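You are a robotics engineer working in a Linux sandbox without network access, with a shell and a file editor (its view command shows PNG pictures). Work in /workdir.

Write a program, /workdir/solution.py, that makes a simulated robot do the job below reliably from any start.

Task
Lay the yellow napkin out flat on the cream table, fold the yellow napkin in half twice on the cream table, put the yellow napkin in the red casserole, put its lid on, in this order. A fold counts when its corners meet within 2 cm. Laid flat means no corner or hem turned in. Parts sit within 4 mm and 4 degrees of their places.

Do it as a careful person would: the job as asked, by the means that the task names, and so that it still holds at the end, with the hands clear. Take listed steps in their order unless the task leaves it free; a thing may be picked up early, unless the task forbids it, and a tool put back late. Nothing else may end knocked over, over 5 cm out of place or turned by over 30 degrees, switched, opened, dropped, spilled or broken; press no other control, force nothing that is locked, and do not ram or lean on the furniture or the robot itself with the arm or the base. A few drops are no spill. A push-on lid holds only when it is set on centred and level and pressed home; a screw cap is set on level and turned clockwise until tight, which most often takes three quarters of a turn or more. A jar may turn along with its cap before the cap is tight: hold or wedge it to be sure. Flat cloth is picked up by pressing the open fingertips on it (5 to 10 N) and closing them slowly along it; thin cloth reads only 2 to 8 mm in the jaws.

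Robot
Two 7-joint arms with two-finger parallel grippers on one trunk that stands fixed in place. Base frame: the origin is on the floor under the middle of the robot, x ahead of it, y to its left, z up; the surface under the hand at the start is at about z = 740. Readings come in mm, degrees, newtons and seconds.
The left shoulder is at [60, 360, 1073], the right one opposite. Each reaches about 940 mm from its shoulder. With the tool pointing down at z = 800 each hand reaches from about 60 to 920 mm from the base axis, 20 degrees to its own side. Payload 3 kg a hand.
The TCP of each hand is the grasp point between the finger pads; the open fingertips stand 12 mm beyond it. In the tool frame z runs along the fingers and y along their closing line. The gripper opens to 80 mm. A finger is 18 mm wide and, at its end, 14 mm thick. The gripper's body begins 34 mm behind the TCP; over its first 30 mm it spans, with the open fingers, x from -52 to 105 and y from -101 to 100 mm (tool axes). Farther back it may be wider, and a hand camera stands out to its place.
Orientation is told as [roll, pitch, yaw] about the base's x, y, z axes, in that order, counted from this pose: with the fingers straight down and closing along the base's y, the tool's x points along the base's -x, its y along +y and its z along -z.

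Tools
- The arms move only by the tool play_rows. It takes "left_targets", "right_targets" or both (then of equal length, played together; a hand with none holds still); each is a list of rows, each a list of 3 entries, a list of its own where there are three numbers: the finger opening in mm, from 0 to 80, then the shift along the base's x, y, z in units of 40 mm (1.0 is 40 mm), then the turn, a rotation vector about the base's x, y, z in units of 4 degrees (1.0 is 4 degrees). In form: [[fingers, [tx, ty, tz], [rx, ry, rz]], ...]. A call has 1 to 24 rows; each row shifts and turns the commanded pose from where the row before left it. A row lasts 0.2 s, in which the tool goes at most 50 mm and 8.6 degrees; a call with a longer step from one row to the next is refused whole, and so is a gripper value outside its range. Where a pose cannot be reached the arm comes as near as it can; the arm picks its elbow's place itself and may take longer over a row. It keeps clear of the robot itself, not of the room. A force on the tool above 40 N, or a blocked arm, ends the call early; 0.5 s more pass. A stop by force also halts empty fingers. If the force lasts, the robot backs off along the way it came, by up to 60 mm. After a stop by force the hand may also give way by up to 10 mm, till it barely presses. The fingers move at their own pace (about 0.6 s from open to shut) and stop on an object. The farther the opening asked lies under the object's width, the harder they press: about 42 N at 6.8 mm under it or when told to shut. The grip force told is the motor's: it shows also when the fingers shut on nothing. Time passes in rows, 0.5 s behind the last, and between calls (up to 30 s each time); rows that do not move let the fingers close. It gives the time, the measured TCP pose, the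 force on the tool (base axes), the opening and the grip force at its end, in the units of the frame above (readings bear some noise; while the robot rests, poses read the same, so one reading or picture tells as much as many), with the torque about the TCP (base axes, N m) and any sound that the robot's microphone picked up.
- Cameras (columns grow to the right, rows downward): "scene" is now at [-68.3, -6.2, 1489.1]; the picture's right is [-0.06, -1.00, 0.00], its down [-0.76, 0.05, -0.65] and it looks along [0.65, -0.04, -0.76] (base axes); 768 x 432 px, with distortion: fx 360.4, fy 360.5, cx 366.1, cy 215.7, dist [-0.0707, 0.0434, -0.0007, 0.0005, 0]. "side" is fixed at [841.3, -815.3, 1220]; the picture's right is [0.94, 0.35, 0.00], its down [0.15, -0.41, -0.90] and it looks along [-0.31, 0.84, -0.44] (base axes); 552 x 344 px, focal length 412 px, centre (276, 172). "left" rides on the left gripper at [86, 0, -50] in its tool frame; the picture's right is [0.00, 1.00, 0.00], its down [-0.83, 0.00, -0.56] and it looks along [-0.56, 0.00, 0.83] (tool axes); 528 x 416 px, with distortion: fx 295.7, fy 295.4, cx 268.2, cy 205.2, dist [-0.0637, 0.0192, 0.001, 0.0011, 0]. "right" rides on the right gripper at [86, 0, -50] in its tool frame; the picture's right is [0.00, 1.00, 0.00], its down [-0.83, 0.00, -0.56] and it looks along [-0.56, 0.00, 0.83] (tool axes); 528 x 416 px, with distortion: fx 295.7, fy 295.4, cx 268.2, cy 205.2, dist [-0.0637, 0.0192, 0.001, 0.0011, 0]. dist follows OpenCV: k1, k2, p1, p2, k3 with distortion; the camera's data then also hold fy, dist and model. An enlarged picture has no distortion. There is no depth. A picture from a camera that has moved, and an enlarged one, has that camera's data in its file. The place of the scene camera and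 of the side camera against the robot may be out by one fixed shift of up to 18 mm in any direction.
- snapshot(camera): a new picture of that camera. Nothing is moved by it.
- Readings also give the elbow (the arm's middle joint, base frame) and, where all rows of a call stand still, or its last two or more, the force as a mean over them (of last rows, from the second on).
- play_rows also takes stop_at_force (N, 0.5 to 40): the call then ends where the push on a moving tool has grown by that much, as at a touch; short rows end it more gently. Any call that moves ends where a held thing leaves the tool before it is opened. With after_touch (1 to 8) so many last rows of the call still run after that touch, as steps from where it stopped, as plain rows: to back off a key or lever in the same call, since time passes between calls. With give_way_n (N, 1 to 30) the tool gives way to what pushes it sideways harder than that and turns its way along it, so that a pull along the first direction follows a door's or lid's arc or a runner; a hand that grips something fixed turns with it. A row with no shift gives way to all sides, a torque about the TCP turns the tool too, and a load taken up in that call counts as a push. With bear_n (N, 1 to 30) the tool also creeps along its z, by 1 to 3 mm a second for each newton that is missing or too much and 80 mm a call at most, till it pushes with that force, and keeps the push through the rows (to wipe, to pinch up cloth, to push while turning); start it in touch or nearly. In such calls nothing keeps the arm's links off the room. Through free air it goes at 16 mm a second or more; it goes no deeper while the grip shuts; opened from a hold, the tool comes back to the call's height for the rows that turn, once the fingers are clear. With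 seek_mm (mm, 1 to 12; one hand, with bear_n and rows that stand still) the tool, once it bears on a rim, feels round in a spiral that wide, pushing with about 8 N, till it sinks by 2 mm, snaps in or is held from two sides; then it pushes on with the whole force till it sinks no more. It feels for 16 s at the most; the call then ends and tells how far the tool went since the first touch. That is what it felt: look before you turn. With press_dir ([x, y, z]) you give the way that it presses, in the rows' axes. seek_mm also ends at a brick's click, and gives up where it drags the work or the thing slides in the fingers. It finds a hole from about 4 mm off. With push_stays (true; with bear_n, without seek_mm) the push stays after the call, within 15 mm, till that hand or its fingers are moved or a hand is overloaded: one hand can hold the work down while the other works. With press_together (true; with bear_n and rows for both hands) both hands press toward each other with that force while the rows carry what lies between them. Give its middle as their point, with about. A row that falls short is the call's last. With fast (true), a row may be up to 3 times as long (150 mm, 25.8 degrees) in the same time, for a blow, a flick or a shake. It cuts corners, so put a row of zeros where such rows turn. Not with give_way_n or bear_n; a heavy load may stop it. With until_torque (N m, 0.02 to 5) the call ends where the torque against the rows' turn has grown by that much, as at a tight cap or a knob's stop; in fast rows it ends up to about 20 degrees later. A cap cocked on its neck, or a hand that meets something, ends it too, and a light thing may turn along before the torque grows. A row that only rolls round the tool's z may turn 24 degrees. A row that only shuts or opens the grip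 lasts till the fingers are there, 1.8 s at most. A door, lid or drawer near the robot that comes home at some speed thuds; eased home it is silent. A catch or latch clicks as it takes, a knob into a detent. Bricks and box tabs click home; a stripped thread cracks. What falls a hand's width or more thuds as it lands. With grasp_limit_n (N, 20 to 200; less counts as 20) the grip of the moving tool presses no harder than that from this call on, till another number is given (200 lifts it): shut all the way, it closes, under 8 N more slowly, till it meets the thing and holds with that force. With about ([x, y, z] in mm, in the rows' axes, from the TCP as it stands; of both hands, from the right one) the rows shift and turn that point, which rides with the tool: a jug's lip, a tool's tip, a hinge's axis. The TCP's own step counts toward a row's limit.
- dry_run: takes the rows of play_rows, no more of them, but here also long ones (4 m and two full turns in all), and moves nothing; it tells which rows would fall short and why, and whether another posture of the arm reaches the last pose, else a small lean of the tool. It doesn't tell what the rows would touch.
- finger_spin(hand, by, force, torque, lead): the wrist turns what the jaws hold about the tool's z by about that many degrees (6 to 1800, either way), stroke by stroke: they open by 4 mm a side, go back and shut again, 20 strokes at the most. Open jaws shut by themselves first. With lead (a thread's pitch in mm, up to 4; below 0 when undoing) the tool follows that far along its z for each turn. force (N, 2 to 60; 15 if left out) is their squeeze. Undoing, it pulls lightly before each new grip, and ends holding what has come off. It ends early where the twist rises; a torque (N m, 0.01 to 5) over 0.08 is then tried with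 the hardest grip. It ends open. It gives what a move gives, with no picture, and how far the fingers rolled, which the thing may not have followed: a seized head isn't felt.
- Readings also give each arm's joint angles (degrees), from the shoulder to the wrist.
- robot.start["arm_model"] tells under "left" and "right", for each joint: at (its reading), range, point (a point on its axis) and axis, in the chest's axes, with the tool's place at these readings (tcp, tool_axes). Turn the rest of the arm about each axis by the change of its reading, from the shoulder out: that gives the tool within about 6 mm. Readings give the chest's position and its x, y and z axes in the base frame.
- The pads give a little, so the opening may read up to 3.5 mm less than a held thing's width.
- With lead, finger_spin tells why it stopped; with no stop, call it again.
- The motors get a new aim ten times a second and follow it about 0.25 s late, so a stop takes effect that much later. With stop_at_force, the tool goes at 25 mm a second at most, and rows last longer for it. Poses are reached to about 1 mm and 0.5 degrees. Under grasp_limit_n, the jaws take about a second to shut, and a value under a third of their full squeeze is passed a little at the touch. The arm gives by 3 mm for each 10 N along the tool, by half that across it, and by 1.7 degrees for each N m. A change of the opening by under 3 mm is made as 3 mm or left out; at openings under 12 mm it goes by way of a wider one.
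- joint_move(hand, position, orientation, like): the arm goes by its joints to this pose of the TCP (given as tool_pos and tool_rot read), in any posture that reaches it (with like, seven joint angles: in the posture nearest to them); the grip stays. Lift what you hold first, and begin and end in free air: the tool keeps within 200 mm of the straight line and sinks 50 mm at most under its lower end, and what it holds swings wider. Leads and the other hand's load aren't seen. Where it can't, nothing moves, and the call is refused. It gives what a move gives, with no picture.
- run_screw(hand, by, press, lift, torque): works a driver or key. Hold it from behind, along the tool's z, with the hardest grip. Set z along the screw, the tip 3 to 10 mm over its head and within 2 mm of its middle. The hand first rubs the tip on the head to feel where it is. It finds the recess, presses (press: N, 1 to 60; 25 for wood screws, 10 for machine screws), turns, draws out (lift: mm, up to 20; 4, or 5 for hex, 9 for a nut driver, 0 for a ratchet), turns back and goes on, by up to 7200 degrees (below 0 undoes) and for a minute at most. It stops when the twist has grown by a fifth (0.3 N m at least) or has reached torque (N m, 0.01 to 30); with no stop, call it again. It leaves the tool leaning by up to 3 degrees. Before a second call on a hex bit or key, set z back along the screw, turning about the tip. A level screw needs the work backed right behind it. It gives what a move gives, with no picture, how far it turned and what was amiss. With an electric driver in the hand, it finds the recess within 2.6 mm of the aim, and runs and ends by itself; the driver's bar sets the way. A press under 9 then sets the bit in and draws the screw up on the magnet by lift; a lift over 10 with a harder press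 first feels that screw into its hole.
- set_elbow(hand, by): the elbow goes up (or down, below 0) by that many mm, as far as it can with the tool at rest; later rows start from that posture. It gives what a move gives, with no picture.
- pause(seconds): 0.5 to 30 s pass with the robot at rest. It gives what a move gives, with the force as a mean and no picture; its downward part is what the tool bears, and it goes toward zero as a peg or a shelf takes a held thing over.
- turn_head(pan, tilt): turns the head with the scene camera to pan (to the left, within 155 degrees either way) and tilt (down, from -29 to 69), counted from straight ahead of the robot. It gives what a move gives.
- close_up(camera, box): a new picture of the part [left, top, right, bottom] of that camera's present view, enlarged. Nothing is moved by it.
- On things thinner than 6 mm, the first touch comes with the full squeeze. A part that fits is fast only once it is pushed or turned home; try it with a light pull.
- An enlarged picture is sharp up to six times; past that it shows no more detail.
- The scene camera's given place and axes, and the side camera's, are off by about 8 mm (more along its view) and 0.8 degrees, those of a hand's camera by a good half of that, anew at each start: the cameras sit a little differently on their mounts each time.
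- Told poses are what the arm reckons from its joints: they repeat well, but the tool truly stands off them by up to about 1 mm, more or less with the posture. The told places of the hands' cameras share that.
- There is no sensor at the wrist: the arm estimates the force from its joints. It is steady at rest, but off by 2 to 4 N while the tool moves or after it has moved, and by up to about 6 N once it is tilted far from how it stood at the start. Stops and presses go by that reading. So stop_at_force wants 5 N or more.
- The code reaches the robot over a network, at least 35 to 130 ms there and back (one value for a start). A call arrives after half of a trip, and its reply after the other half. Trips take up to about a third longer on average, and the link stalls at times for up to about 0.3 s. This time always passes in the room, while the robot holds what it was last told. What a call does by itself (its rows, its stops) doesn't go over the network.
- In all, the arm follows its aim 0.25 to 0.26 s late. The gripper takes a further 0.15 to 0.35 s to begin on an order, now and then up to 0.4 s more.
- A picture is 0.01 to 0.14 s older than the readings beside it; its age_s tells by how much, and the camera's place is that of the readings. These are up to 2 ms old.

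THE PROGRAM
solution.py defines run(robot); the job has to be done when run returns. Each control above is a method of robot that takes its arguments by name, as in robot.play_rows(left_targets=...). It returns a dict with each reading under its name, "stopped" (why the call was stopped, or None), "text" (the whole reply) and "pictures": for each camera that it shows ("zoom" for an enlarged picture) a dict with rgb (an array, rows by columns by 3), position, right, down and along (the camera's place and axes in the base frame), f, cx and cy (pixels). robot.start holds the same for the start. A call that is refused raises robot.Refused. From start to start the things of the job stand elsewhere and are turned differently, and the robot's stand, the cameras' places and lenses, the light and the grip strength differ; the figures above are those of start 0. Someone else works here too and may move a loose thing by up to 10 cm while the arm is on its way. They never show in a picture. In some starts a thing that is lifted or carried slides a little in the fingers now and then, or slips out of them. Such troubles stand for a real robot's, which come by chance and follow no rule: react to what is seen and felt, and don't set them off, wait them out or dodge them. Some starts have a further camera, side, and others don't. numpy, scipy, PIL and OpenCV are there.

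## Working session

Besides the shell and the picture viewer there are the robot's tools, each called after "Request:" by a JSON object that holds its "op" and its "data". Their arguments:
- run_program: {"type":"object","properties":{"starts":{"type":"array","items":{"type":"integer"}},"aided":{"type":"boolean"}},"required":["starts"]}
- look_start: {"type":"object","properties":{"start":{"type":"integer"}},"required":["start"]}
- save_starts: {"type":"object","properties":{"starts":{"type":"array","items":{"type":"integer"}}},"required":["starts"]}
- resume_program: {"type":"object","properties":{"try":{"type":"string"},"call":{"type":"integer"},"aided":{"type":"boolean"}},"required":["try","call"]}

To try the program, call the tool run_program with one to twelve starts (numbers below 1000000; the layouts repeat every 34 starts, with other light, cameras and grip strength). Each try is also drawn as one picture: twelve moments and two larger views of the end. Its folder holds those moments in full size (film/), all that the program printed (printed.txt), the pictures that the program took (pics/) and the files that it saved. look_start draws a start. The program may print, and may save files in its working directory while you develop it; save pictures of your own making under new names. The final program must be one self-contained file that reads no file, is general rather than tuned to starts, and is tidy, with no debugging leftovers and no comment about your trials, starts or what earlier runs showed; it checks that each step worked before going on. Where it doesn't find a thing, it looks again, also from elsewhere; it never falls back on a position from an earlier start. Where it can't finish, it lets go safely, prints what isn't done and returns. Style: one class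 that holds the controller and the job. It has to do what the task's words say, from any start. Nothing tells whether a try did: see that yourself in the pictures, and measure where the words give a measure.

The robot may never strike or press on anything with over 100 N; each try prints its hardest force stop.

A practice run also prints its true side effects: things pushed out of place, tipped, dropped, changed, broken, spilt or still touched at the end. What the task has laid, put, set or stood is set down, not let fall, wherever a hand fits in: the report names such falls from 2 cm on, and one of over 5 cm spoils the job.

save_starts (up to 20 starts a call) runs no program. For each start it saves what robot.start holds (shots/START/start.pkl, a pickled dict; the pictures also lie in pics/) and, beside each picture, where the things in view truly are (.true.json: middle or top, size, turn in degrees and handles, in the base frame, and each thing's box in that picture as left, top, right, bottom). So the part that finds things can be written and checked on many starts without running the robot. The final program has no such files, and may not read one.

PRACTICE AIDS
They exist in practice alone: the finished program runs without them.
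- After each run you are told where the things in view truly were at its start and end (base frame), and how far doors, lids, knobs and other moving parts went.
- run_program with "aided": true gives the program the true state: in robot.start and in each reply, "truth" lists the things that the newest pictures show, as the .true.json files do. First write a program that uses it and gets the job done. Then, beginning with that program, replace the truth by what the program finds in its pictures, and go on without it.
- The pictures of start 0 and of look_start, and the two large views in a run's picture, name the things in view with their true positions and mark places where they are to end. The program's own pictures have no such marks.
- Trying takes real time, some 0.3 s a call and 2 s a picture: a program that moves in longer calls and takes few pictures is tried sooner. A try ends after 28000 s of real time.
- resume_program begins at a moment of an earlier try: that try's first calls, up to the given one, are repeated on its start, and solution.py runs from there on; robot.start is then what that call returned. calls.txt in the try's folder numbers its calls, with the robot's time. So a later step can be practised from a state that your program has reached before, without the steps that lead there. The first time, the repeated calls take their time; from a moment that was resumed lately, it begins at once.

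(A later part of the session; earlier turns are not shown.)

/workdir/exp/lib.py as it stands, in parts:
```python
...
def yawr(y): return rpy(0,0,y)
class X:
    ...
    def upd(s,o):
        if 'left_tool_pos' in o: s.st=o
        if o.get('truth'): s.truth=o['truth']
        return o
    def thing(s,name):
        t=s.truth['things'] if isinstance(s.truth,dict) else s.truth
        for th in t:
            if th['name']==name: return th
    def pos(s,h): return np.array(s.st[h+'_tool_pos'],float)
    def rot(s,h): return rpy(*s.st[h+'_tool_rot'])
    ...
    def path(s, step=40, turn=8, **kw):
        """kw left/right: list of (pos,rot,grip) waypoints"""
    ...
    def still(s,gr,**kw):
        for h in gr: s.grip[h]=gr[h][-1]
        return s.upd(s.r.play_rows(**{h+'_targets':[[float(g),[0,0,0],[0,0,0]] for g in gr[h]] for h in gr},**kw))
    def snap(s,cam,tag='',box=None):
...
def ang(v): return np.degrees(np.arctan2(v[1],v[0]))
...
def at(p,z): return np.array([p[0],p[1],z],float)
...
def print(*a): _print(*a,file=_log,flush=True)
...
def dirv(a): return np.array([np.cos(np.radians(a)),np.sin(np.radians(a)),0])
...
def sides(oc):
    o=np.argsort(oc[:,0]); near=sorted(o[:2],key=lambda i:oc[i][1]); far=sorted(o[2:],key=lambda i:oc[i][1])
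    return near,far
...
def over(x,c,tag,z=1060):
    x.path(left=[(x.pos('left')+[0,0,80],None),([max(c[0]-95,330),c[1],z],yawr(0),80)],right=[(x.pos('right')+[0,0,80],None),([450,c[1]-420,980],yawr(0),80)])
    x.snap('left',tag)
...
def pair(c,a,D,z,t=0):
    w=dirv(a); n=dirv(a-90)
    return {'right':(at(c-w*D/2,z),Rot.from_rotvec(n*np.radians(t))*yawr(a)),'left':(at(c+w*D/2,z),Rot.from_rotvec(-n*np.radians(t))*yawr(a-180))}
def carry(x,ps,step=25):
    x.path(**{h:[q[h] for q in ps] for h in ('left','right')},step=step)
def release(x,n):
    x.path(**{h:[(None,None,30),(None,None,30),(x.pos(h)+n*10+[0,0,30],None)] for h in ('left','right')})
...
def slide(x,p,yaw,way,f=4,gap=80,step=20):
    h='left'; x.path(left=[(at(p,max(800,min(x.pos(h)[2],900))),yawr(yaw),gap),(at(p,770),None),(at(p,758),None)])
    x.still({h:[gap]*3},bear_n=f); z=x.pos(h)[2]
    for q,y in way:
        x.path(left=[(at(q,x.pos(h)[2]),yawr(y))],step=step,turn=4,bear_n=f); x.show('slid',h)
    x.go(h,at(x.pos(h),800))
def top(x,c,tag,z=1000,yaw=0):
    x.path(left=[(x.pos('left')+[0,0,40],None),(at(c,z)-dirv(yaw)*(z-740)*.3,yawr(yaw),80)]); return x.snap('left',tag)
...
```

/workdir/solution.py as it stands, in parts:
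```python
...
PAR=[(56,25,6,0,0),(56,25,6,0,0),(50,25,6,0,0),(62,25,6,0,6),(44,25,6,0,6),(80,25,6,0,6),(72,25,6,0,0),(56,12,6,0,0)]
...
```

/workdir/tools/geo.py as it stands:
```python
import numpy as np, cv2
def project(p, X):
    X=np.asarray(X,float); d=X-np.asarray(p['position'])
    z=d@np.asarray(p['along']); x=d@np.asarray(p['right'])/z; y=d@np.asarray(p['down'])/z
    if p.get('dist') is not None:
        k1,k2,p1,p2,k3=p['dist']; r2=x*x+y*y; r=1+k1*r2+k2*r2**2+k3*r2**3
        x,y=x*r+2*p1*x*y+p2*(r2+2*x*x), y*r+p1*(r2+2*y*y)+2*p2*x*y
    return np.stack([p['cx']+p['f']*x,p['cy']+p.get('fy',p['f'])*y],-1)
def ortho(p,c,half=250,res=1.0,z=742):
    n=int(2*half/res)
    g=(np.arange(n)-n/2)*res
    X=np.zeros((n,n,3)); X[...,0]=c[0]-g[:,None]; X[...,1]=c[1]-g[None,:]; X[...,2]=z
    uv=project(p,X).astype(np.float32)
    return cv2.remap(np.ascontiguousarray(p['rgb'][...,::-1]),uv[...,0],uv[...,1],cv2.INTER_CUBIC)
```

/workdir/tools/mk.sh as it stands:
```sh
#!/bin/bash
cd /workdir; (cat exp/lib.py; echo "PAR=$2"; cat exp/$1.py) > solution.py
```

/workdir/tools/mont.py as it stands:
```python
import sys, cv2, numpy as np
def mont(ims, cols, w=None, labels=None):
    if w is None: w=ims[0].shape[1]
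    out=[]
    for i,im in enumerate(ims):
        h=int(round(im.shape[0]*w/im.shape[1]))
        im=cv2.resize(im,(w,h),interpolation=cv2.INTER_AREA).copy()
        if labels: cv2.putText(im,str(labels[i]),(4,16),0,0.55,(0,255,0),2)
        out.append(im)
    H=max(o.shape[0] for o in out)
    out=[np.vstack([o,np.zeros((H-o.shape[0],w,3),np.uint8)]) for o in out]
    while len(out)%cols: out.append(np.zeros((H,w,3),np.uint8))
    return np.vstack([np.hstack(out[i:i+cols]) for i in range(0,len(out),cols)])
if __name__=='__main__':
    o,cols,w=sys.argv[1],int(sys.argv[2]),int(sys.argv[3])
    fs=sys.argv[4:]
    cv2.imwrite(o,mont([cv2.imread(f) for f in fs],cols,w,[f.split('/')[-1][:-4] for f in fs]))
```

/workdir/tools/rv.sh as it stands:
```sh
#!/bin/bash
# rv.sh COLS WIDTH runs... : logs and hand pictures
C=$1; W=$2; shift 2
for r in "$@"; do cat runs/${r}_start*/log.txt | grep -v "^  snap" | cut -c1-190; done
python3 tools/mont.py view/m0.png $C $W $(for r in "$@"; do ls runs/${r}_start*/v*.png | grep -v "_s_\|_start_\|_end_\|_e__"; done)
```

View /workdir/view/m0.png

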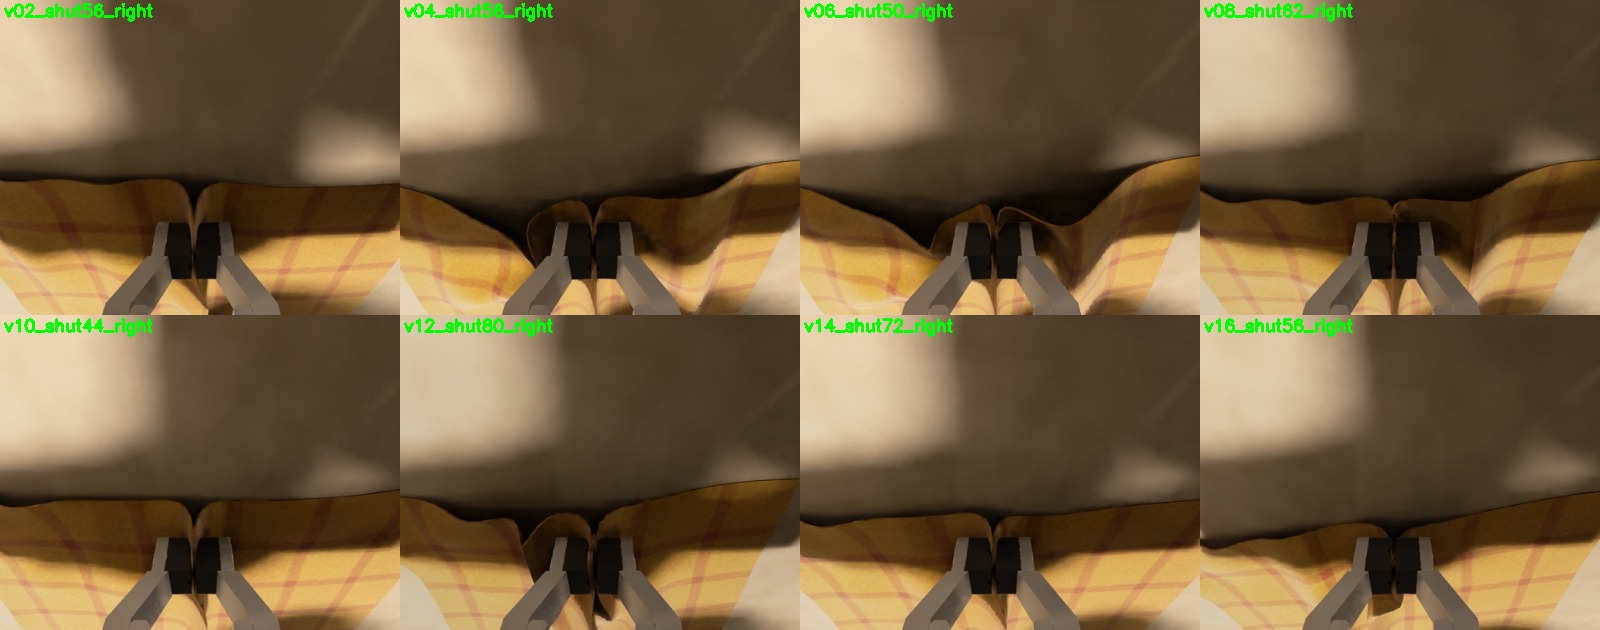

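```bash
cd /workdir; cat > exp/e27.py <<'EOF'
def run(robot):
    x=X(robot); x.snap('left','s'); C=np.array(x.thing('red casserole')['centre']); g0,inset,f,zend,a2=PAR; print(PAR)
    oc=x.oc(); near,far=sides(oc)
    A=(oc[near[0]]+oc[far[0]])/2; B=(oc[near[1]]+oc[far[1]])/2; a=ang(B-A); c=(A+B)/2; D=np.linalg.norm((B-A)[:2])-2*inset
    print('len',[round(np.linalg.norm(oc[i]-oc[(i+1)%4])) for i in range(4)])
    x.path(**{h:[(p,R,g0)] for h,(p,R) in pair(c,a,D,860).items()}); carry(x,[pair(c,a,D,770)])
    B_=lambda rows,**k: x.still({'left':rows,'right':rows},**k)
    carry(x,[pair(c,a,D,756)]); B_([g0]*3,bear_n=f)
    o=B_([0,0],bear_n=f)
    if o['stopped']: print('STOP')
    x.snap('right','shut'); oc=x.oc(); print('balance',[round(np.linalg.norm((oc[j]-x.pos(h))[:2])-np.linalg.norm((oc[i]-x.pos(h))[:2])) for i,j,h in zip(near,far,('right','left'))],x.st['right_finger_gap'],x.st['left_finger_gap'])
    c2=np.array([470,C[1]+295,0]); n=dirv(a2+90); e=c2+n*60
    def gaps(tag):
        x.snap('right',tag); oc=x.oc(); print(tag,'along,across,dz',[(round((oc[i]-oc[j])@dirv(a2)),round((oc[i]-oc[j])@n),round(oc[i][2]-oc[j][2])) for i,j in zip(near,far)])
    carry(x,[pair(c,a,D,850),pair(c,a,D,935),pair(e-n*155,a2,D,935)]); x.upd(x.r.pause(seconds=1)); gaps('hang')
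    carry(x,[pair(e-n*125,a2,D,897)]); gaps('touch')
    carry(x,[pair(e-n*25,a2,D,787)]); gaps('low')
    carry(x,[pair(e,a2,D,zend)]); gaps('down')
    release(x,n); gaps('rel'); over(x,c2,'fold1')
EOF
tools/mk.sh e27 "(56,25,6,762,30)"
```

```text
(no output)
```

Request:
{"op": "resume_program", "data": {"try": "019_start9", "call": 30, "aided": true}}

```text
start 9: the program ran to its end; ended at 95 s after 20 calls; force stops 0; side effects: none; picture: runs/042_start9/film.png
truly, at the start (base frame, mm): yellow napkin middle [649.0, -285.0, 746.0], its own corners [[574.0, -272.0, 741.0], [458.0, -346.0, 743.0], [669.0, -223.0, 750.0], [851.0, -261.0, 750.0]], 53% lying open; cream table top [647.0, 345.0, 740.0], turned -90.0 degrees; hot box top [415.0, -20.0, 748.0], turned -90.0 degrees; red casserole lid middle [769.0, 87.0, 763.0], turned 63.0 degrees; red casserole middle [415.0, -20.0, 775.0], turned -90.0 degrees
truly, at the end (base frame, mm): yellow napkin middle [468.0, 278.0, 743.0], its own corners [[373.0, 156.0, 741.0], [377.0, 145.0, 741.0], [623.0, 292.0, 747.0], [611.0, 317.0, 741.0]], 51% lying open; cream table top [647.0, 345.0, 740.0], turned -90.0 degrees; hot box top [415.0, -20.0, 748.0], turned -90.0 degrees; red casserole lid middle [769.0, 87.0, 763.0], turned 63.0 degrees; red casserole middle [415.0, -20.0, 775.0], turned -90.0 degrees
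```

Request:
{"op": "resume_program", "data": {"try": "019_start4", "call": 30, "aided": true}}

```text
start 4: the program ran to its end; ended at 96 s after 20 calls; force stops 0; side effects: none; picture: runs/043_start4/film.png
truly, at the start (base frame, mm): yellow napkin middle [685.0, -290.0, 745.0], its own corners [[603.0, -281.0, 741.0], [506.0, -381.0, 743.0], [699.0, -228.0, 743.0], [880.0, -236.0, 755.0]], 53% lying open; cream table top [647.0, 345.0, 740.0], turned -90.0 degrees; hot box top [415.0, -20.0, 748.0], turned -90.0 degrees; red casserole lid middle [742.0, 46.0, 763.0], turned -30.0 degrees; red casserole middle [415.0, -20.0, 775.0], turned -90.0 degrees
truly, at the end (base frame, mm): yellow napkin middle [464.0, 280.0, 742.0], its own corners [[369.0, 154.0, 741.0], [377.0, 148.0, 742.0], [622.0, 289.0, 741.0], [624.0, 293.0, 741.0]], 51% lying open; cream table top [647.0, 345.0, 740.0], turned -90.0 degrees; hot box top [415.0, -20.0, 748.0], turned -90.0 degrees; red casserole lid middle [742.0, 46.0, 763.0], turned -30.0 degrees; red casserole middle [415.0, -20.0, 775.0], turned -90.0 degrees
```

Request:
{"op": "resume_program", "data": {"try": "019_start17", "call": 30, "aided": true}}

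```text
start 17: the program ran to its end; ended at 95 s after 20 calls; force stops 0; side effects: none; picture: runs/044_start17/film.png
truly, at the start (base frame, mm): yellow napkin middle [605.0, -285.0, 746.0], its own corners [[531.0, -287.0, 741.0], [427.0, -379.0, 742.0], [619.0, -223.0, 742.0], [798.0, -218.0, 749.0]], 54% lying open; cream table top [647.0, 345.0, 740.0], turned -90.0 degrees; hot box top [415.0, -20.0, 748.0], turned -90.0 degrees; red casserole lid middle [733.0, 17.0, 763.0], turned -101.0 degrees; red casserole middle [415.0, -20.0, 775.0], turned -90.0 degrees
truly, at the end (base frame, mm): yellow napkin middle [467.0, 276.0, 744.0], its own corners [[378.0, 145.0, 741.0], [382.0, 143.0, 741.0], [624.0, 291.0, 741.0], [610.0, 323.0, 741.0]], 51% lying open; cream table top [647.0, 345.0, 740.0], turned -90.0 degrees; hot box top [415.0, -20.0, 748.0], turned -90.0 degrees; red casserole lid middle [733.0, 17.0, 763.0], turned -101.0 degrees; red casserole middle [415.0, -20.0, 775.0], turned -90.0 degrees
```

Request:
{"op": "resume_program", "data": {"try": "019_start0", "call": 35, "aided": true}}

```text
start 0: the program ran to its end; ended at 95 s after 20 calls; force stops 0; side effects: none; picture: runs/045_start0/film.png
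truly, at the start (base frame, mm): yellow napkin middle [601.0, -295.0, 746.0], its own corners [[530.0, -298.0, 741.0], [427.0, -397.0, 742.0], [607.0, -229.0, 748.0], [794.0, -228.0, 749.0]], 53% lying open; cream table top [647.0, 345.0, 740.0], turned -90.0 degrees; hot box top [415.0, -20.0, 748.0], turned -90.0 degrees; red casserole lid middle [736.0, 67.0, 763.0], turned 24.0 degrees; red casserole middle [415.0, -20.0, 775.0], turned -90.0 degrees
truly, at the end (base frame, mm): yellow napkin middle [464.0, 287.0, 743.0], its own corners [[370.0, 158.0, 741.0], [377.0, 156.0, 742.0], [620.0, 296.0, 741.0], [623.0, 301.0, 741.0]], 51% lying open; cream table top [647.0, 345.0, 740.0], turned -90.0 degrees; hot box top [415.0, -20.0, 748.0], turned -90.0 degrees; red casserole lid middle [736.0, 67.0, 763.0], turned 24.0 degrees; red casserole middle [415.0, -20.0, 775.0], turned -90.0 degrees
```

```bash
cd /workdir; tools/rv.sh 7 260 042 043 044 045
```

```text
(56, 25, 6, 762, 30)
len [287, 289, 292, 282]
balance [4, 2] 2.1 1.9
hang along,across,dz [(1, 8, 3), (2, 35, 2)]
touch along,across,dz [(1, 8, 2), (1, 40, 0)]
low along,across,dz [(2, 13, 0), (4, 30, 0)]
down along,across,dz [(2, 12, 0), (2, 26, -5)]
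rel along,across,dz [(2, 12, 0), (2, 28, -6)]
(56, 25, 6, 762, 30)
len [291, 282, 287, 290]
balance [4, 1] 2.2 2.2
hang along,across,dz [(-4, 8, 2), (2, 4, -5)]
touch along,across,dz [(-4, 8, 2), (2, 7, -5)]
low along,across,dz [(-4, 9, -1), (4, 2, 0)]
down along,across,dz [(-4, 9, -1), (4, 2, 0)]
rel along,across,dz [(-4, 9, -1), (4, 2, 0)]
(56, 25, 6, 762, 30)
len [290, 288, 289, 287]
balance [4, 1] 2.2 2.2
hang along,across,dz [(0, 14, 1), (3, 10, -3)]
touch along,across,dz [(-1, 11, 2), (3, 10, -4)]
low along,across,dz [(-4, 7, 0), (6, 36, 0)]
down along,across,dz [(-1, 4, 0), (4, 35, 0)]
rel along,across,dz [(-2, 4, 0), (4, 35, 0)]
(56, 25, 6, 762, 30)
len [289, 276, 296, 288]
balance [-3, -3] 2.0 2.0
hang along,across,dz [(-5, 5, 1), (5, 1, -4)]
touch along,across,dz [(-5, 7, 1), (5, 3, -4)]
low along,across,dz [(-6, 8, -1), (6, 1, 0)]
down along,across,dz [(-5, 7, -1), (6, 2, 0)]
rel along,across,dz [(-5, 5, -1), (5, 3, 0)]
```

```bash
cd /workdir; cat >> exp/lib.py <<'EOF'
def pairt(c,D,z,t,a=90):
    """hands along a, wrists leaning forward by t"""
    w=dirv(a); T=Rot.from_rotvec(w*np.radians(t))
    return {'right':(at(c-w*D/2,z),T*yawr(a)),'left':(at(c+w*D/2,z),T*yawr(a-180))}
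def dry(x,ps):
    rows={}
    for h in ps[0]:
        p,R=x.pos(h),x.rot(h); rows[h+'_targets']=[]
        for q in ps:
            rows[h+'_targets'].append([float(x.grip[h]),((q[h][0]-p)/40).tolist(),(np.degrees((q[h][1]*R.inv()).as_rotvec())/4).tolist()]); p,R=q[h][:2]
    try: return x.r.dry_run(**rows)['text']
    except Exception as e: return str(e)
EOF
cat > exp/e29.py <<'EOF'
def run(robot):
    x=X(robot)
    carry(x,[pairt(np.array([480,200,0]),240,960,0)],step=40)
    for yc in (-120,-20,30,80):
      for xe in (255,):
        for t in (20,35,50):
          for zz in (835,960):
            c=lambda X: np.array([X,yc+355,0])
            ps=[pairt(c(430),240,zz+90,0),pairt(c(xe-15),240,zz+90,t),pairt(c(xe-15),240,zz,t),pairt(c(xe+100),240,800,t/2),pairt(c(xe+200),240,762,0)]
            print(yc,xe,t,zz,dry(x,ps)[:420].replace('\n',' | '))
EOF
tools/mk.sh e29 0
```

```text
(no output)
```

Request:
{"op": "run_program", "data": {"starts": [9], "aided": true}}

```text
start 9: the program ran to its end; ended at 6 s after 25 calls; force stops 0; side effects: none; picture: runs/046_start9/film.png
truly, at the start (base frame, mm): yellow napkin middle [649.0, -285.0, 746.0], its own corners [[574.0, -272.0, 741.0], [458.0, -346.0, 743.0], [669.0, -223.0, 750.0], [851.0, -261.0, 750.0]], 53% lying open; cream table top [647.0, 345.0, 740.0], turned -90.0 degrees; hot box top [415.0, -20.0, 748.0], turned -90.0 degrees; red casserole lid middle [769.0, 87.0, 763.0], turned 63.0 degrees; red casserole middle [415.0, -20.0, 775.0], turned -90.0 degrees
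truly, at the end (base frame, mm): yellow napkin middle [649.0, -285.0, 746.0], its own corners [[574.0, -272.0, 741.0], [458.0, -346.0, 743.0], [669.0, -223.0, 750.0], [851.0, -261.0, 750.0]], 53% lying open; cream table top [647.0, 345.0, 740.0], turned -90.0 degrees; hot box top [415.0, -20.0, 748.0], turned -90.0 degrees; red casserole lid middle [769.0, 87.0, 763.0], turned 63.0 degrees; red casserole middle [415.0, -20.0, 775.0], turned -90.0 degrees
```

```bash
cd /workdir; cat runs/046_start9/log.txt | cut -c1-400
```

```text
-120 255 20 835 left hand would fall short: row 2, 3, 4, 5 (row 2: the arm would meet the robot's body; short by 6.0 mm and 1.0 degrees; another posture of the arm reaches the last pose)
-120 255 20 960 every row is in reach
-120 255 35 835 every row is in reach
-120 255 35 960 every row is in reach
-120 255 50 835 every row is in reach
-120 255 50 960 every row is in reach
-20 255 20 835 left hand would fall short: row 3, 4 (row 3: the arm would meet the robot's body; short by 42.0 mm and 0.0 degrees; another posture of the arm reaches the last pose)
-20 255 20 960 every row is in reach
-20 255 35 835 every row is in reach
-20 255 35 960 every row is in reach
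-20 255 50 835 every row is in reach
-20 255 50 960 every row is in reach
30 255 20 835 every row is in reach
30 255 20 960 every row is in reach
30 255 35 835 every row is in reach
30 255 35 960 every row is in reach
30 255 50 835 every row is in reach
30 255 50 960 every row is in reach
80 255 20 835 every row is in reach
80 255 20 960 every row is in reach
80 255 35 835 every row is in reach
80 255 35 960 every row is in reach
80 255 50 835 every row is in reach
80 255 50 960 every row is in reach
```

```bash
cd /workdir; cat > exp/e27.py <<'EOF'
def run(robot):
    x=X(robot); x.snap('left','s'); C=np.array(x.thing('red casserole')['centre']); g0,inset,f,zend,tend=PAR; print(PAR); xe=C[0]-160
    oc=x.oc(); near,far=sides(oc)
    A=(oc[near[0]]+oc[far[0]])/2; B=(oc[near[1]]+oc[far[1]])/2; a=ang(B-A); c=(A+B)/2; D=np.linalg.norm((B-A)[:2])-2*inset
    print('len',[round(np.linalg.norm(oc[i]-oc[(i+1)%4])) for i in range(4)])
    x.path(**{h:[(p,R,g0)] for h,(p,R) in pair(c,a,D,860).items()}); carry(x,[pair(c,a,D,770)])
    B_=lambda rows,**k: x.still({'left':rows,'right':rows},**k)
    carry(x,[pair(c,a,D,756)]); B_([g0]*3,bear_n=f)
    o=B_([0,0],bear_n=f)
    if o['stopped']: print('STOP')
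    x.snap('right','shut'); oc=x.oc(); print('balance',[round(np.linalg.norm((oc[j]-x.pos(h))[:2])-np.linalg.norm((oc[i]-x.pos(h))[:2])) for i,j,h in zip(near,far,('right','left'))],x.st['right_finger_gap'],x.st['left_finger_gap'])
    a2=90; n=dirv(0); P=lambda X,z,t: pairt(np.array([X,C[1]+355,0]),D,z,t)
    def gaps(tag):
        x.snap('right',tag); oc=x.oc(); print(tag,'along,across,dz',[(round((oc[i]-oc[j])@dirv(a2)),round((oc[i]-oc[j])@n),round(oc[i][2]-oc[j][2])) for i,j in zip(near,far)],oc[:,2].round())
    carry(x,[pair(c,a,D,850),pair(c,a,D,935),P(xe+100,935,20),P(xe-15,935,35)]); x.upd(x.r.pause(seconds=0.5)); gaps('hang')
    carry(x,[P(xe-15,830,35)]); gaps('below')
    carry(x,[P(xe+50,815,35),P(xe+130,785,30)]); gaps('low')
    carry(x,[P(xe+200,zend,tend)]); gaps('down')
    x.path(**{h:[(None,None,24),(None,None,24),(x.pos(h)+n*25+[0,0,10],None),(x.pos(h)+n*35+[0,0,50],None)] for h in ('left','right')},step=15); gaps('rel'); over(x,[xe+140,C[1]+355],'fold1')
EOF
tools/mk.sh e27 "(56,25,6,764,20)"
```

```text
(no output)
```

Request:
{"op": "resume_program", "data": {"try": "019_start9", "call": 30, "aided": true}}

```text
start 9: the program ran to its end; ended at 93 s after 20 calls; force stops 0; side effects: none; picture: runs/047_start9/film.png
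truly, at the start (base frame, mm): yellow napkin middle [649.0, -285.0, 746.0], its own corners [[574.0, -272.0, 741.0], [458.0, -346.0, 743.0], [669.0, -223.0, 750.0], [851.0, -261.0, 750.0]], 53% lying open; cream table top [647.0, 345.0, 740.0], turned -90.0 degrees; hot box top [415.0, -20.0, 748.0], turned -90.0 degrees; red casserole lid middle [769.0, 87.0, 763.0], turned 63.0 degrees; red casserole middle [415.0, -20.0, 775.0], turned -90.0 degrees
truly, at the end (base frame, mm): yellow napkin middle [393.0, 336.0, 742.0], its own corners [[330.0, 194.0, 742.0], [325.0, 189.0, 741.0], [325.0, 477.0, 741.0], [327.0, 482.0, 754.0]], 52% lying open; cream table top [647.0, 345.0, 740.0], turned -90.0 degrees; hot box top [415.0, -20.0, 748.0], turned -90.0 degrees; red casserole lid middle [769.0, 87.0, 763.0], turned 63.0 degrees; red casserole middle [415.0, -20.0, 775.0], turned -90.0 degrees
```

Request:
{"op": "resume_program", "data": {"try": "019_start17", "call": 30, "aided": true}}

```text
start 17: the program ran to its end; ended at 93 s after 20 calls; force stops 0; side effects: none; picture: runs/048_start17/film.png
truly, at the start (base frame, mm): yellow napkin middle [605.0, -285.0, 746.0], its own corners [[531.0, -287.0, 741.0], [427.0, -379.0, 742.0], [619.0, -223.0, 742.0], [798.0, -218.0, 749.0]], 54% lying open; cream table top [647.0, 345.0, 740.0], turned -90.0 degrees; hot box top [415.0, -20.0, 748.0], turned -90.0 degrees; red casserole lid middle [733.0, 17.0, 763.0], turned -101.0 degrees; red casserole middle [415.0, -20.0, 775.0], turned -90.0 degrees
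truly, at the end (base frame, mm): yellow napkin middle [391.0, 334.0, 742.0], its own corners [[325.0, 188.0, 745.0], [322.0, 189.0, 741.0], [327.0, 479.0, 741.0], [323.0, 480.0, 742.0]], 51% lying open; cream table top [647.0, 345.0, 740.0], turned -90.0 degrees; hot box top [415.0, -20.0, 748.0], turned -90.0 degrees; red casserole lid middle [733.0, 17.0, 763.0], turned -101.0 degrees; red casserole middle [415.0, -20.0, 775.0], turned -90.0 degrees
```

```bash
cd /workdir; tools/rv.sh 7 260 047 048
```

```text
(56, 25, 6, 764, 20)
len [287, 289, 292, 282]
balance [4, 2] 2.1 2.1
hang along,across,dz [(2, -15, 10), (5, -9, 6)] [804. 794. 794. 800.]
below along,across,dz [(2, -18, 9), (5, -13, 7)] [702. 693. 690. 697.]
low along,across,dz [(4, 5, 1), (5, 2, 13)] [742. 741. 741. 754.]
down along,across,dz [(5, 5, 1), (4, 2, 13)] [742. 741. 741. 754.]
rel along,across,dz [(5, 5, 1), (5, 2, 13)] [742. 741. 741. 754.]
(56, 25, 6, 764, 20)
len [290, 288, 289, 287]
balance [4, -2] 3.1 2.4
hang along,across,dz [(-2, -23, 7), (1, -20, 5)] [797. 790. 797. 802.]
below along,across,dz [(-2, -23, 6), (1, -22, 4)] [696. 690. 693. 697.]
low along,across,dz [(-2, 2, 3), (1, -4, 1)] [744. 741. 741. 742.]
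down along,across,dz [(-1, 3, 4), (1, -4, 1)] [745. 741. 741. 742.]
rel along,across,dz [(-1, 3, 4), (1, -4, 1)] [745. 741. 741. 742.]
```

```bash
cd /workdir; python3 tools/mont.py view/m0.png 3 528 runs/047_start9/*fold1*.png runs/048_start17/*fold1*.png runs/047_start9/*_s_*.png
```

```text
(no output)
```

View /workdir/view/m0.png

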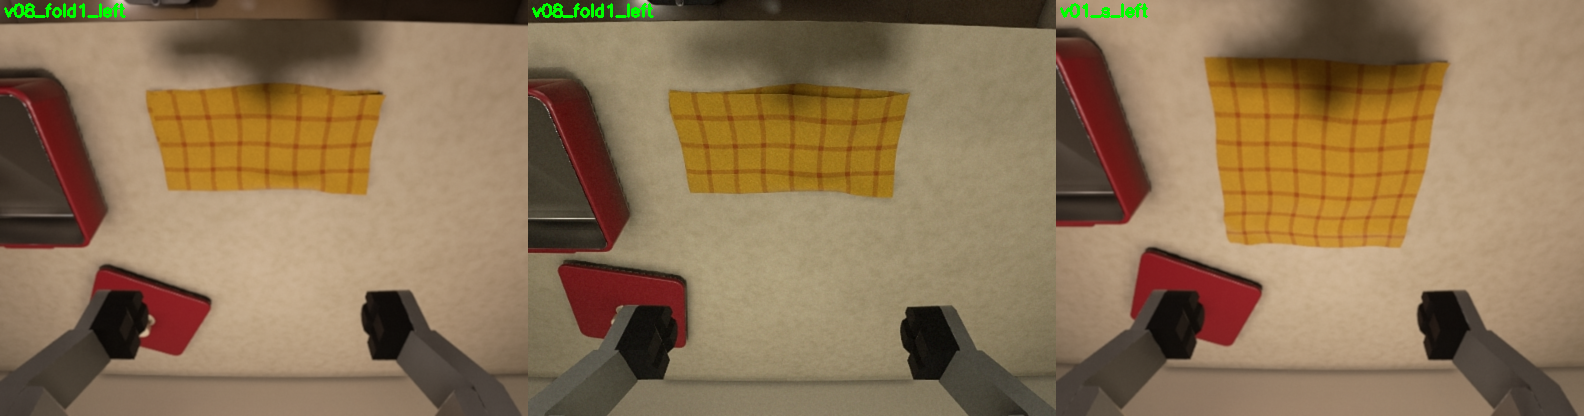

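```bash
cd /workdir; grep -n "snapshot" runs/019_start2/calls.txt runs/019_start6/calls.txt | cut -c1-150; grep "flat" runs/019_start*/log.txt
cat > exp/e30.py <<'EOF'
def run(robot):
    x=X(robot); x.snap('left','s'); C=np.array(x.thing('red casserole')['centre']); xe=C[0]-160
    oc=x.oc(); c=oc.mean(0); near,far=sides(oc); a=ang(oc[far].mean(0)-oc[near].mean(0)); Y=640
    slide(x,c,a+90,[([xe+220,Y,0],a+90)]); top(x,[xe+220,Y],'moved',1060)
    slide(x,[xe+220,Y],90,[([xe+220,Y,0],0),([xe+220,Y,0],-90)]); top(x,[xe+220,Y],'turned',1060)
    slide(x,[xe+220,Y],-90,[([xe+65,Y,0],-90),([xe+200,Y,0],-90)]); top(x,[xe+220,Y],'wiped',1060)
EOF
tools/mk.sh e30 0
```

```text
runs/019_start2/calls.txt:8:8 14.4 s snapshot
runs/019_start2/calls.txt:15:15 32.0 s snapshot
runs/019_start2/calls.txt:30:30 60.8 s snapshot
runs/019_start2/calls.txt:47:47 94.8 s snapshot
runs/019_start6/calls.txt:8:8 14.6 s snapshot
runs/019_start6/calls.txt:15:15 32.7 s snapshot
runs/019_start6/calls.txt:30:30 63.7 s snapshot
runs/019_start6/calls.txt:42:42 92.4 s snapshot
runs/019_start0/log.txt:  snap 3 flat left [[330, 188, 741], [619, 189, 741], [622, 465, 741], [326, 476, 741]] top 757.0 open 0.95
runs/019_start17/log.txt:  snap 3 flat left [[329, 204, 741], [619, 190, 741], [627, 478, 741], [338, 491, 743]] top 752.0 open 0.99
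runs/019_start2/log.txt:  snap 3 flat left [[330, 200, 741], [619, 191, 741], [565, 474, 741], [332, 486, 741]] top 759.0 open 0.92
runs/019_start4/log.txt:  snap 3 flat left [[325, 194, 741], [616, 188, 741], [617, 470, 741], [330, 484, 741]] top 749.0 open 0.96
runs/019_start6/log.txt:  snap 3 flat left [[330, 200, 741], [621, 192, 741], [561, 479, 741], [330, 487, 741]] top 759.0 open 0.92
runs/019_start9/log.txt:  snap 3 flat left [[331, 207, 741], [617, 187, 741], [627, 476, 741], [336, 489, 754]] top 754.0 open 0.97
```

Request:
{"op": "resume_program", "data": {"try": "019_start2", "call": 30, "aided": true}}

```text
start 2: the program ran to its end; ended at 107 s after 21 calls; force stops 0; side effects: none; picture: runs/049_start2/film.png
truly, at the start (base frame, mm): yellow napkin middle [682.0, -289.0, 746.0], its own corners [[610.0, -296.0, 741.0], [518.0, -404.0, 743.0], [688.0, -223.0, 748.0], [869.0, -205.0, 749.0]], 54% lying open; cream table top [647.0, 345.0, 740.0], turned -90.0 degrees; hot box top [415.0, -20.0, 748.0], turned -90.0 degrees; red casserole lid middle [730.0, 27.0, 763.0], turned 17.0 degrees; red casserole middle [415.0, -20.0, 775.0], turned -90.0 degrees
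truly, at the end (base frame, mm): yellow napkin middle [395.0, 661.0, 744.0], its own corners [[379.0, 850.0, 741.0], [230.0, 614.0, 713.0], [449.0, 549.0, 741.0], [582.0, 636.0, 741.0]], 74% lying open; cream table top [647.0, 345.0, 740.0], turned -90.0 degrees; hot box top [415.0, -20.0, 748.0], turned -90.0 degrees; red casserole lid middle [730.0, 27.0, 763.0], turned 17.0 degrees; red casserole middle [415.0, -20.0, 775.0], turned -90.0 degrees
```

```bash
cd /workdir; cat runs/049_start2/log.txt | cut -c1-200; python3 tools/mont.py view/m0.png 4 440 runs/049_start2/v*.png
```

```text
  snap 1 s left [[330, 200, 741], [619, 191, 741], [565, 474, 741], [332, 486, 741]] top 759.0 open 0.92
slid l 70 [474, 640, 754] F [1, -3, 3] gap 79.9 0 
  snap 2 moved left [[347, 434, 741], [634, 433, 741], [583, 716, 741], [340, 722, 741]] top 758.0 open 0.92
slid l 84 [476, 640, 754] F [2, 2, 5] gap 79.9 0 
slid l 89 [474, 640, 754] F [1, 0, 4] gap 79.9 0 
  snap 3 turned left [[391, 840, 741], [264, 578, 741], [494, 552, 741], [615, 649, 741]] top 773.0 open 0.72
slid l 101 [320, 640, 754] F [2, 0, 5] gap 79.8 0 
slid l 103 [455, 639, 754] F [0, 1, 2] gap 79.9 0 
  snap 4 wiped left [[379, 850, 741], [230, 614, 713], [449, 549, 741], [582, 636, 741]] top 772.0 open 0.74
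```

View /workdir/view/m0.png

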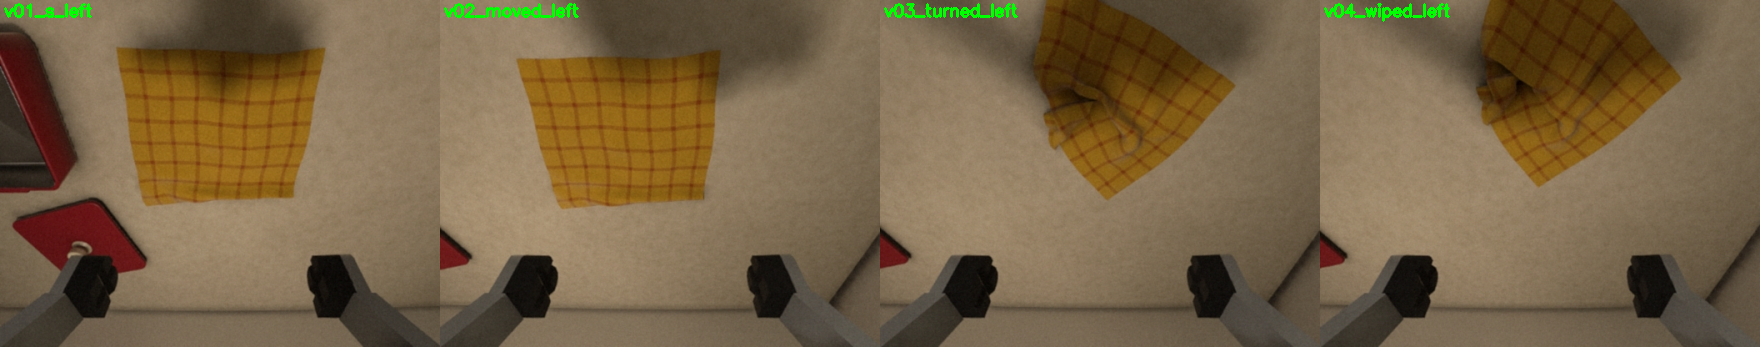

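```bash
cd /workdir; python3 - <<'EOF'
import sys,pickle; sys.path.insert(0,'tools')
from geo import *; from mont import *
ims=[]
for k in (2,6,0,9):
    for tag in ('tri','flat'):
        import glob
        f=glob.glob(f'runs/019_start{k}/*_{tag}_left.pkl')[0]
        p,t=pickle.load(open(f,'rb')); t=t['things'] if isinstance(t,dict) else t
        n=[th for th in t if 'napkin' in th['name']][0]
        im=ortho(p,np.array(n['centre'])+[20,0,0],215,0.96)
        ims.append(np.clip(im*(200/np.percentile(im,98)),0,255).astype(np.uint8))
cv2.imwrite('view/m0.png',mont(ims,4,448))
EOF
```

```text
(no output)
```

View /workdir/view/m0.png

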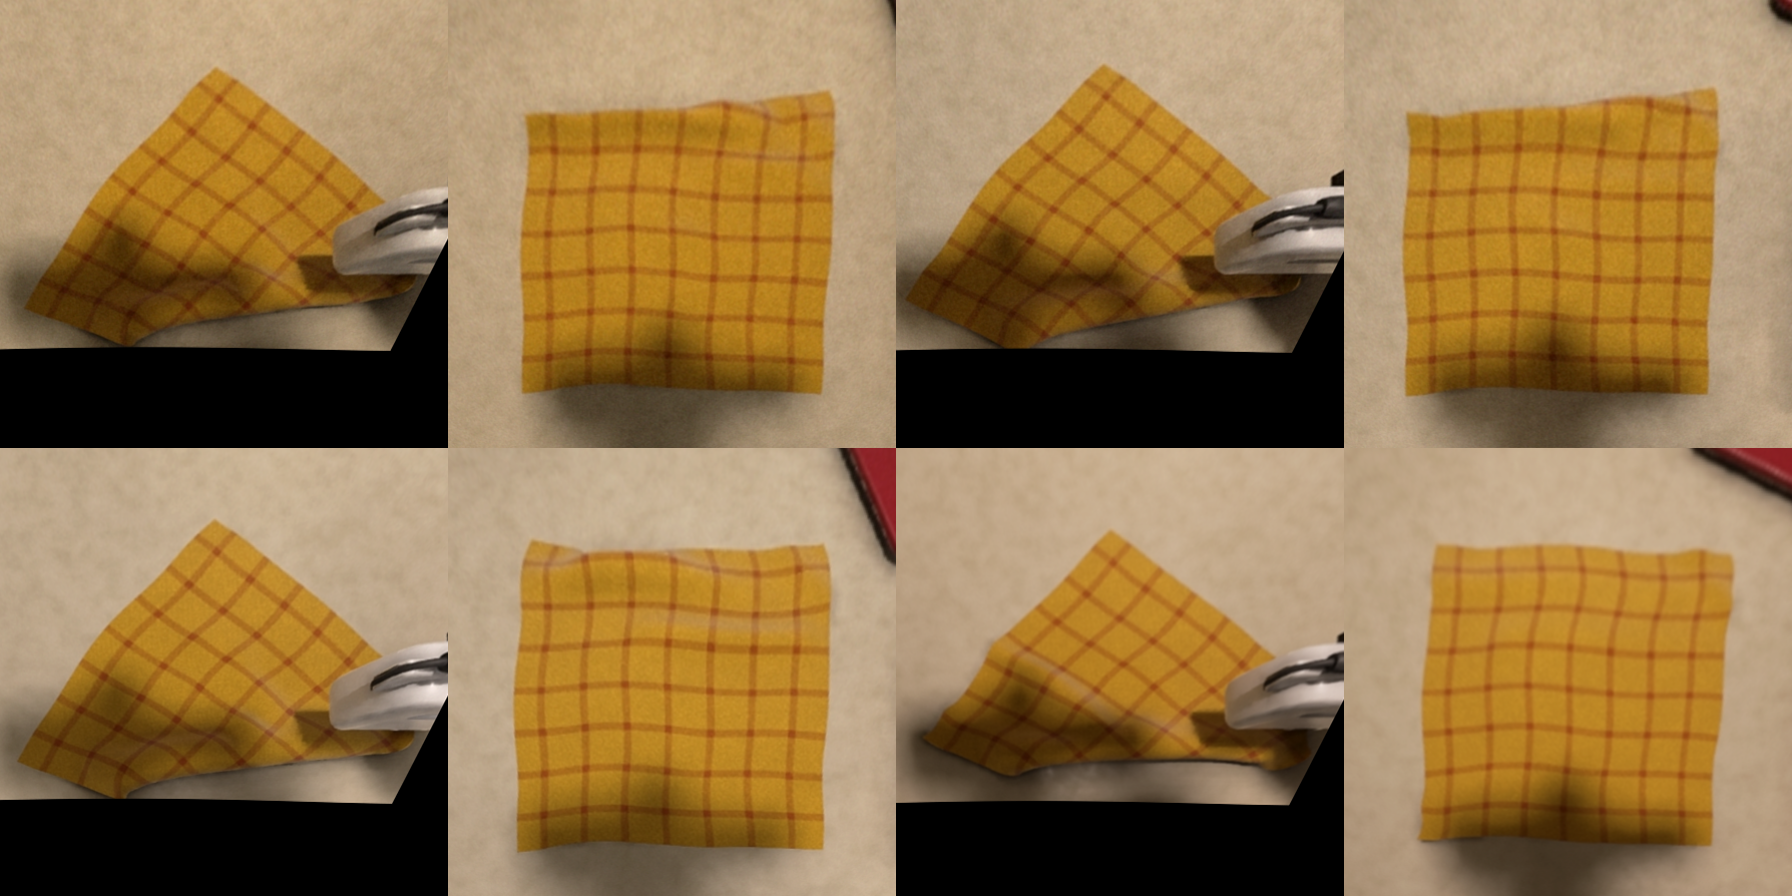

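```bash
cd /workdir; cat > exp/e30.py <<'EOF'
def run(robot):
    x=X(robot); x.snap('left','s'); C=np.array(x.thing('red casserole')['centre']); xe=C[0]-160
    oc=x.oc(); c=oc.mean(0); Y=640
    slide(x,c,90,[([xe+220,Y,0],90),([xe+145,Y,0],90)]); p=xe+145
    for ov in (50,70,90,105,120,135,150):
        q=xe+145-ov+70
        slide(x,[p+70,Y],90,[([q,Y,0],90)]); p=q-70; x.upd(x.r.pause(seconds=2)); x.snap('left','ov%d'%ov); print(ov,'far hem',x.oc()[:,0].max()-xe,'expected',290-ov)
EOF
tools/mk.sh e30 0
```

```text
(no output)
```

Request:
{"op": "resume_program", "data": {"try": "019_start17", "call": 30, "aided": true}}

```text
start 17: the program ran to its end; ended at 123 s after 48 calls; force stops 0; side effects: none; picture: runs/050_start17/film.png
truly, at the start (base frame, mm): yellow napkin middle [605.0, -285.0, 746.0], its own corners [[531.0, -287.0, 741.0], [427.0, -379.0, 742.0], [619.0, -223.0, 742.0], [798.0, -218.0, 749.0]], 54% lying open; cream table top [647.0, 345.0, 740.0], turned -90.0 degrees; hot box top [415.0, -20.0, 748.0], turned -90.0 degrees; red casserole lid middle [733.0, 17.0, 763.0], turned -101.0 degrees; red casserole middle [415.0, -20.0, 775.0], turned -90.0 degrees
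truly, at the end (base frame, mm): yellow napkin middle [320.0, 635.0, 727.0], its own corners [[237.0, 501.0, 648.0], [444.0, 485.0, 741.0], [459.0, 768.0, 741.0], [237.0, 791.0, 665.0]], 75% lying open; cream table top [647.0, 345.0, 740.0], turned -90.0 degrees; hot box top [415.0, -20.0, 748.0], turned -90.0 degrees; red casserole lid middle [733.0, 17.0, 763.0], turned -101.0 degrees; red casserole middle [415.0, -20.0, 775.0], turned -90.0 degrees
```

```bash
cd /workdir; cat runs/050_start17/log.txt | grep -v slid | cut -c1-200
```

```text
  snap 1 s left [[329, 204, 741], [619, 190, 741], [627, 478, 741], [338, 491, 743]] top 752.0 open 0.99
  snap 2 ov50 left [[224, 505, 716], [505, 484, 741], [522, 765, 741], [235, 794, 741]] top 747.0 open 0.98
50 far hem 267.0 expected 240
  snap 3 ov70 left [[240, 506, 689], [486, 484, 741], [503, 766, 741], [227, 791, 712]] top 747.0 open 0.92
70 far hem 248.0 expected 220
  snap 4 ov90 left [[236, 504, 679], [474, 485, 741], [489, 767, 741], [230, 790, 695]] top 747.0 open 0.86
90 far hem 234.0 expected 200
  snap 5 ov105 left [[236, 503, 665], [460, 485, 741], [476, 768, 741], [234, 792, 683]] top 748.0 open 0.8
105 far hem 221.0 expected 185
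  snap 6 ov120 left [[240, 503, 650], [447, 486, 741], [463, 767, 741], [240, 791, 668]] top 749.0 open 0.76
120 far hem 208.0 expected 170
  snap 7 ov135 left [[240, 502, 649], [446, 486, 741], [462, 767, 741], [239, 791, 667]] top 749.0 open 0.76
135 far hem 207.0 expected 155
  snap 8 ov150 left [[237, 501, 648], [444, 485, 741], [459, 768, 741], [237, 791, 665]] top 747.0 open 0.75
150 far hem 204.0 expected 140
```

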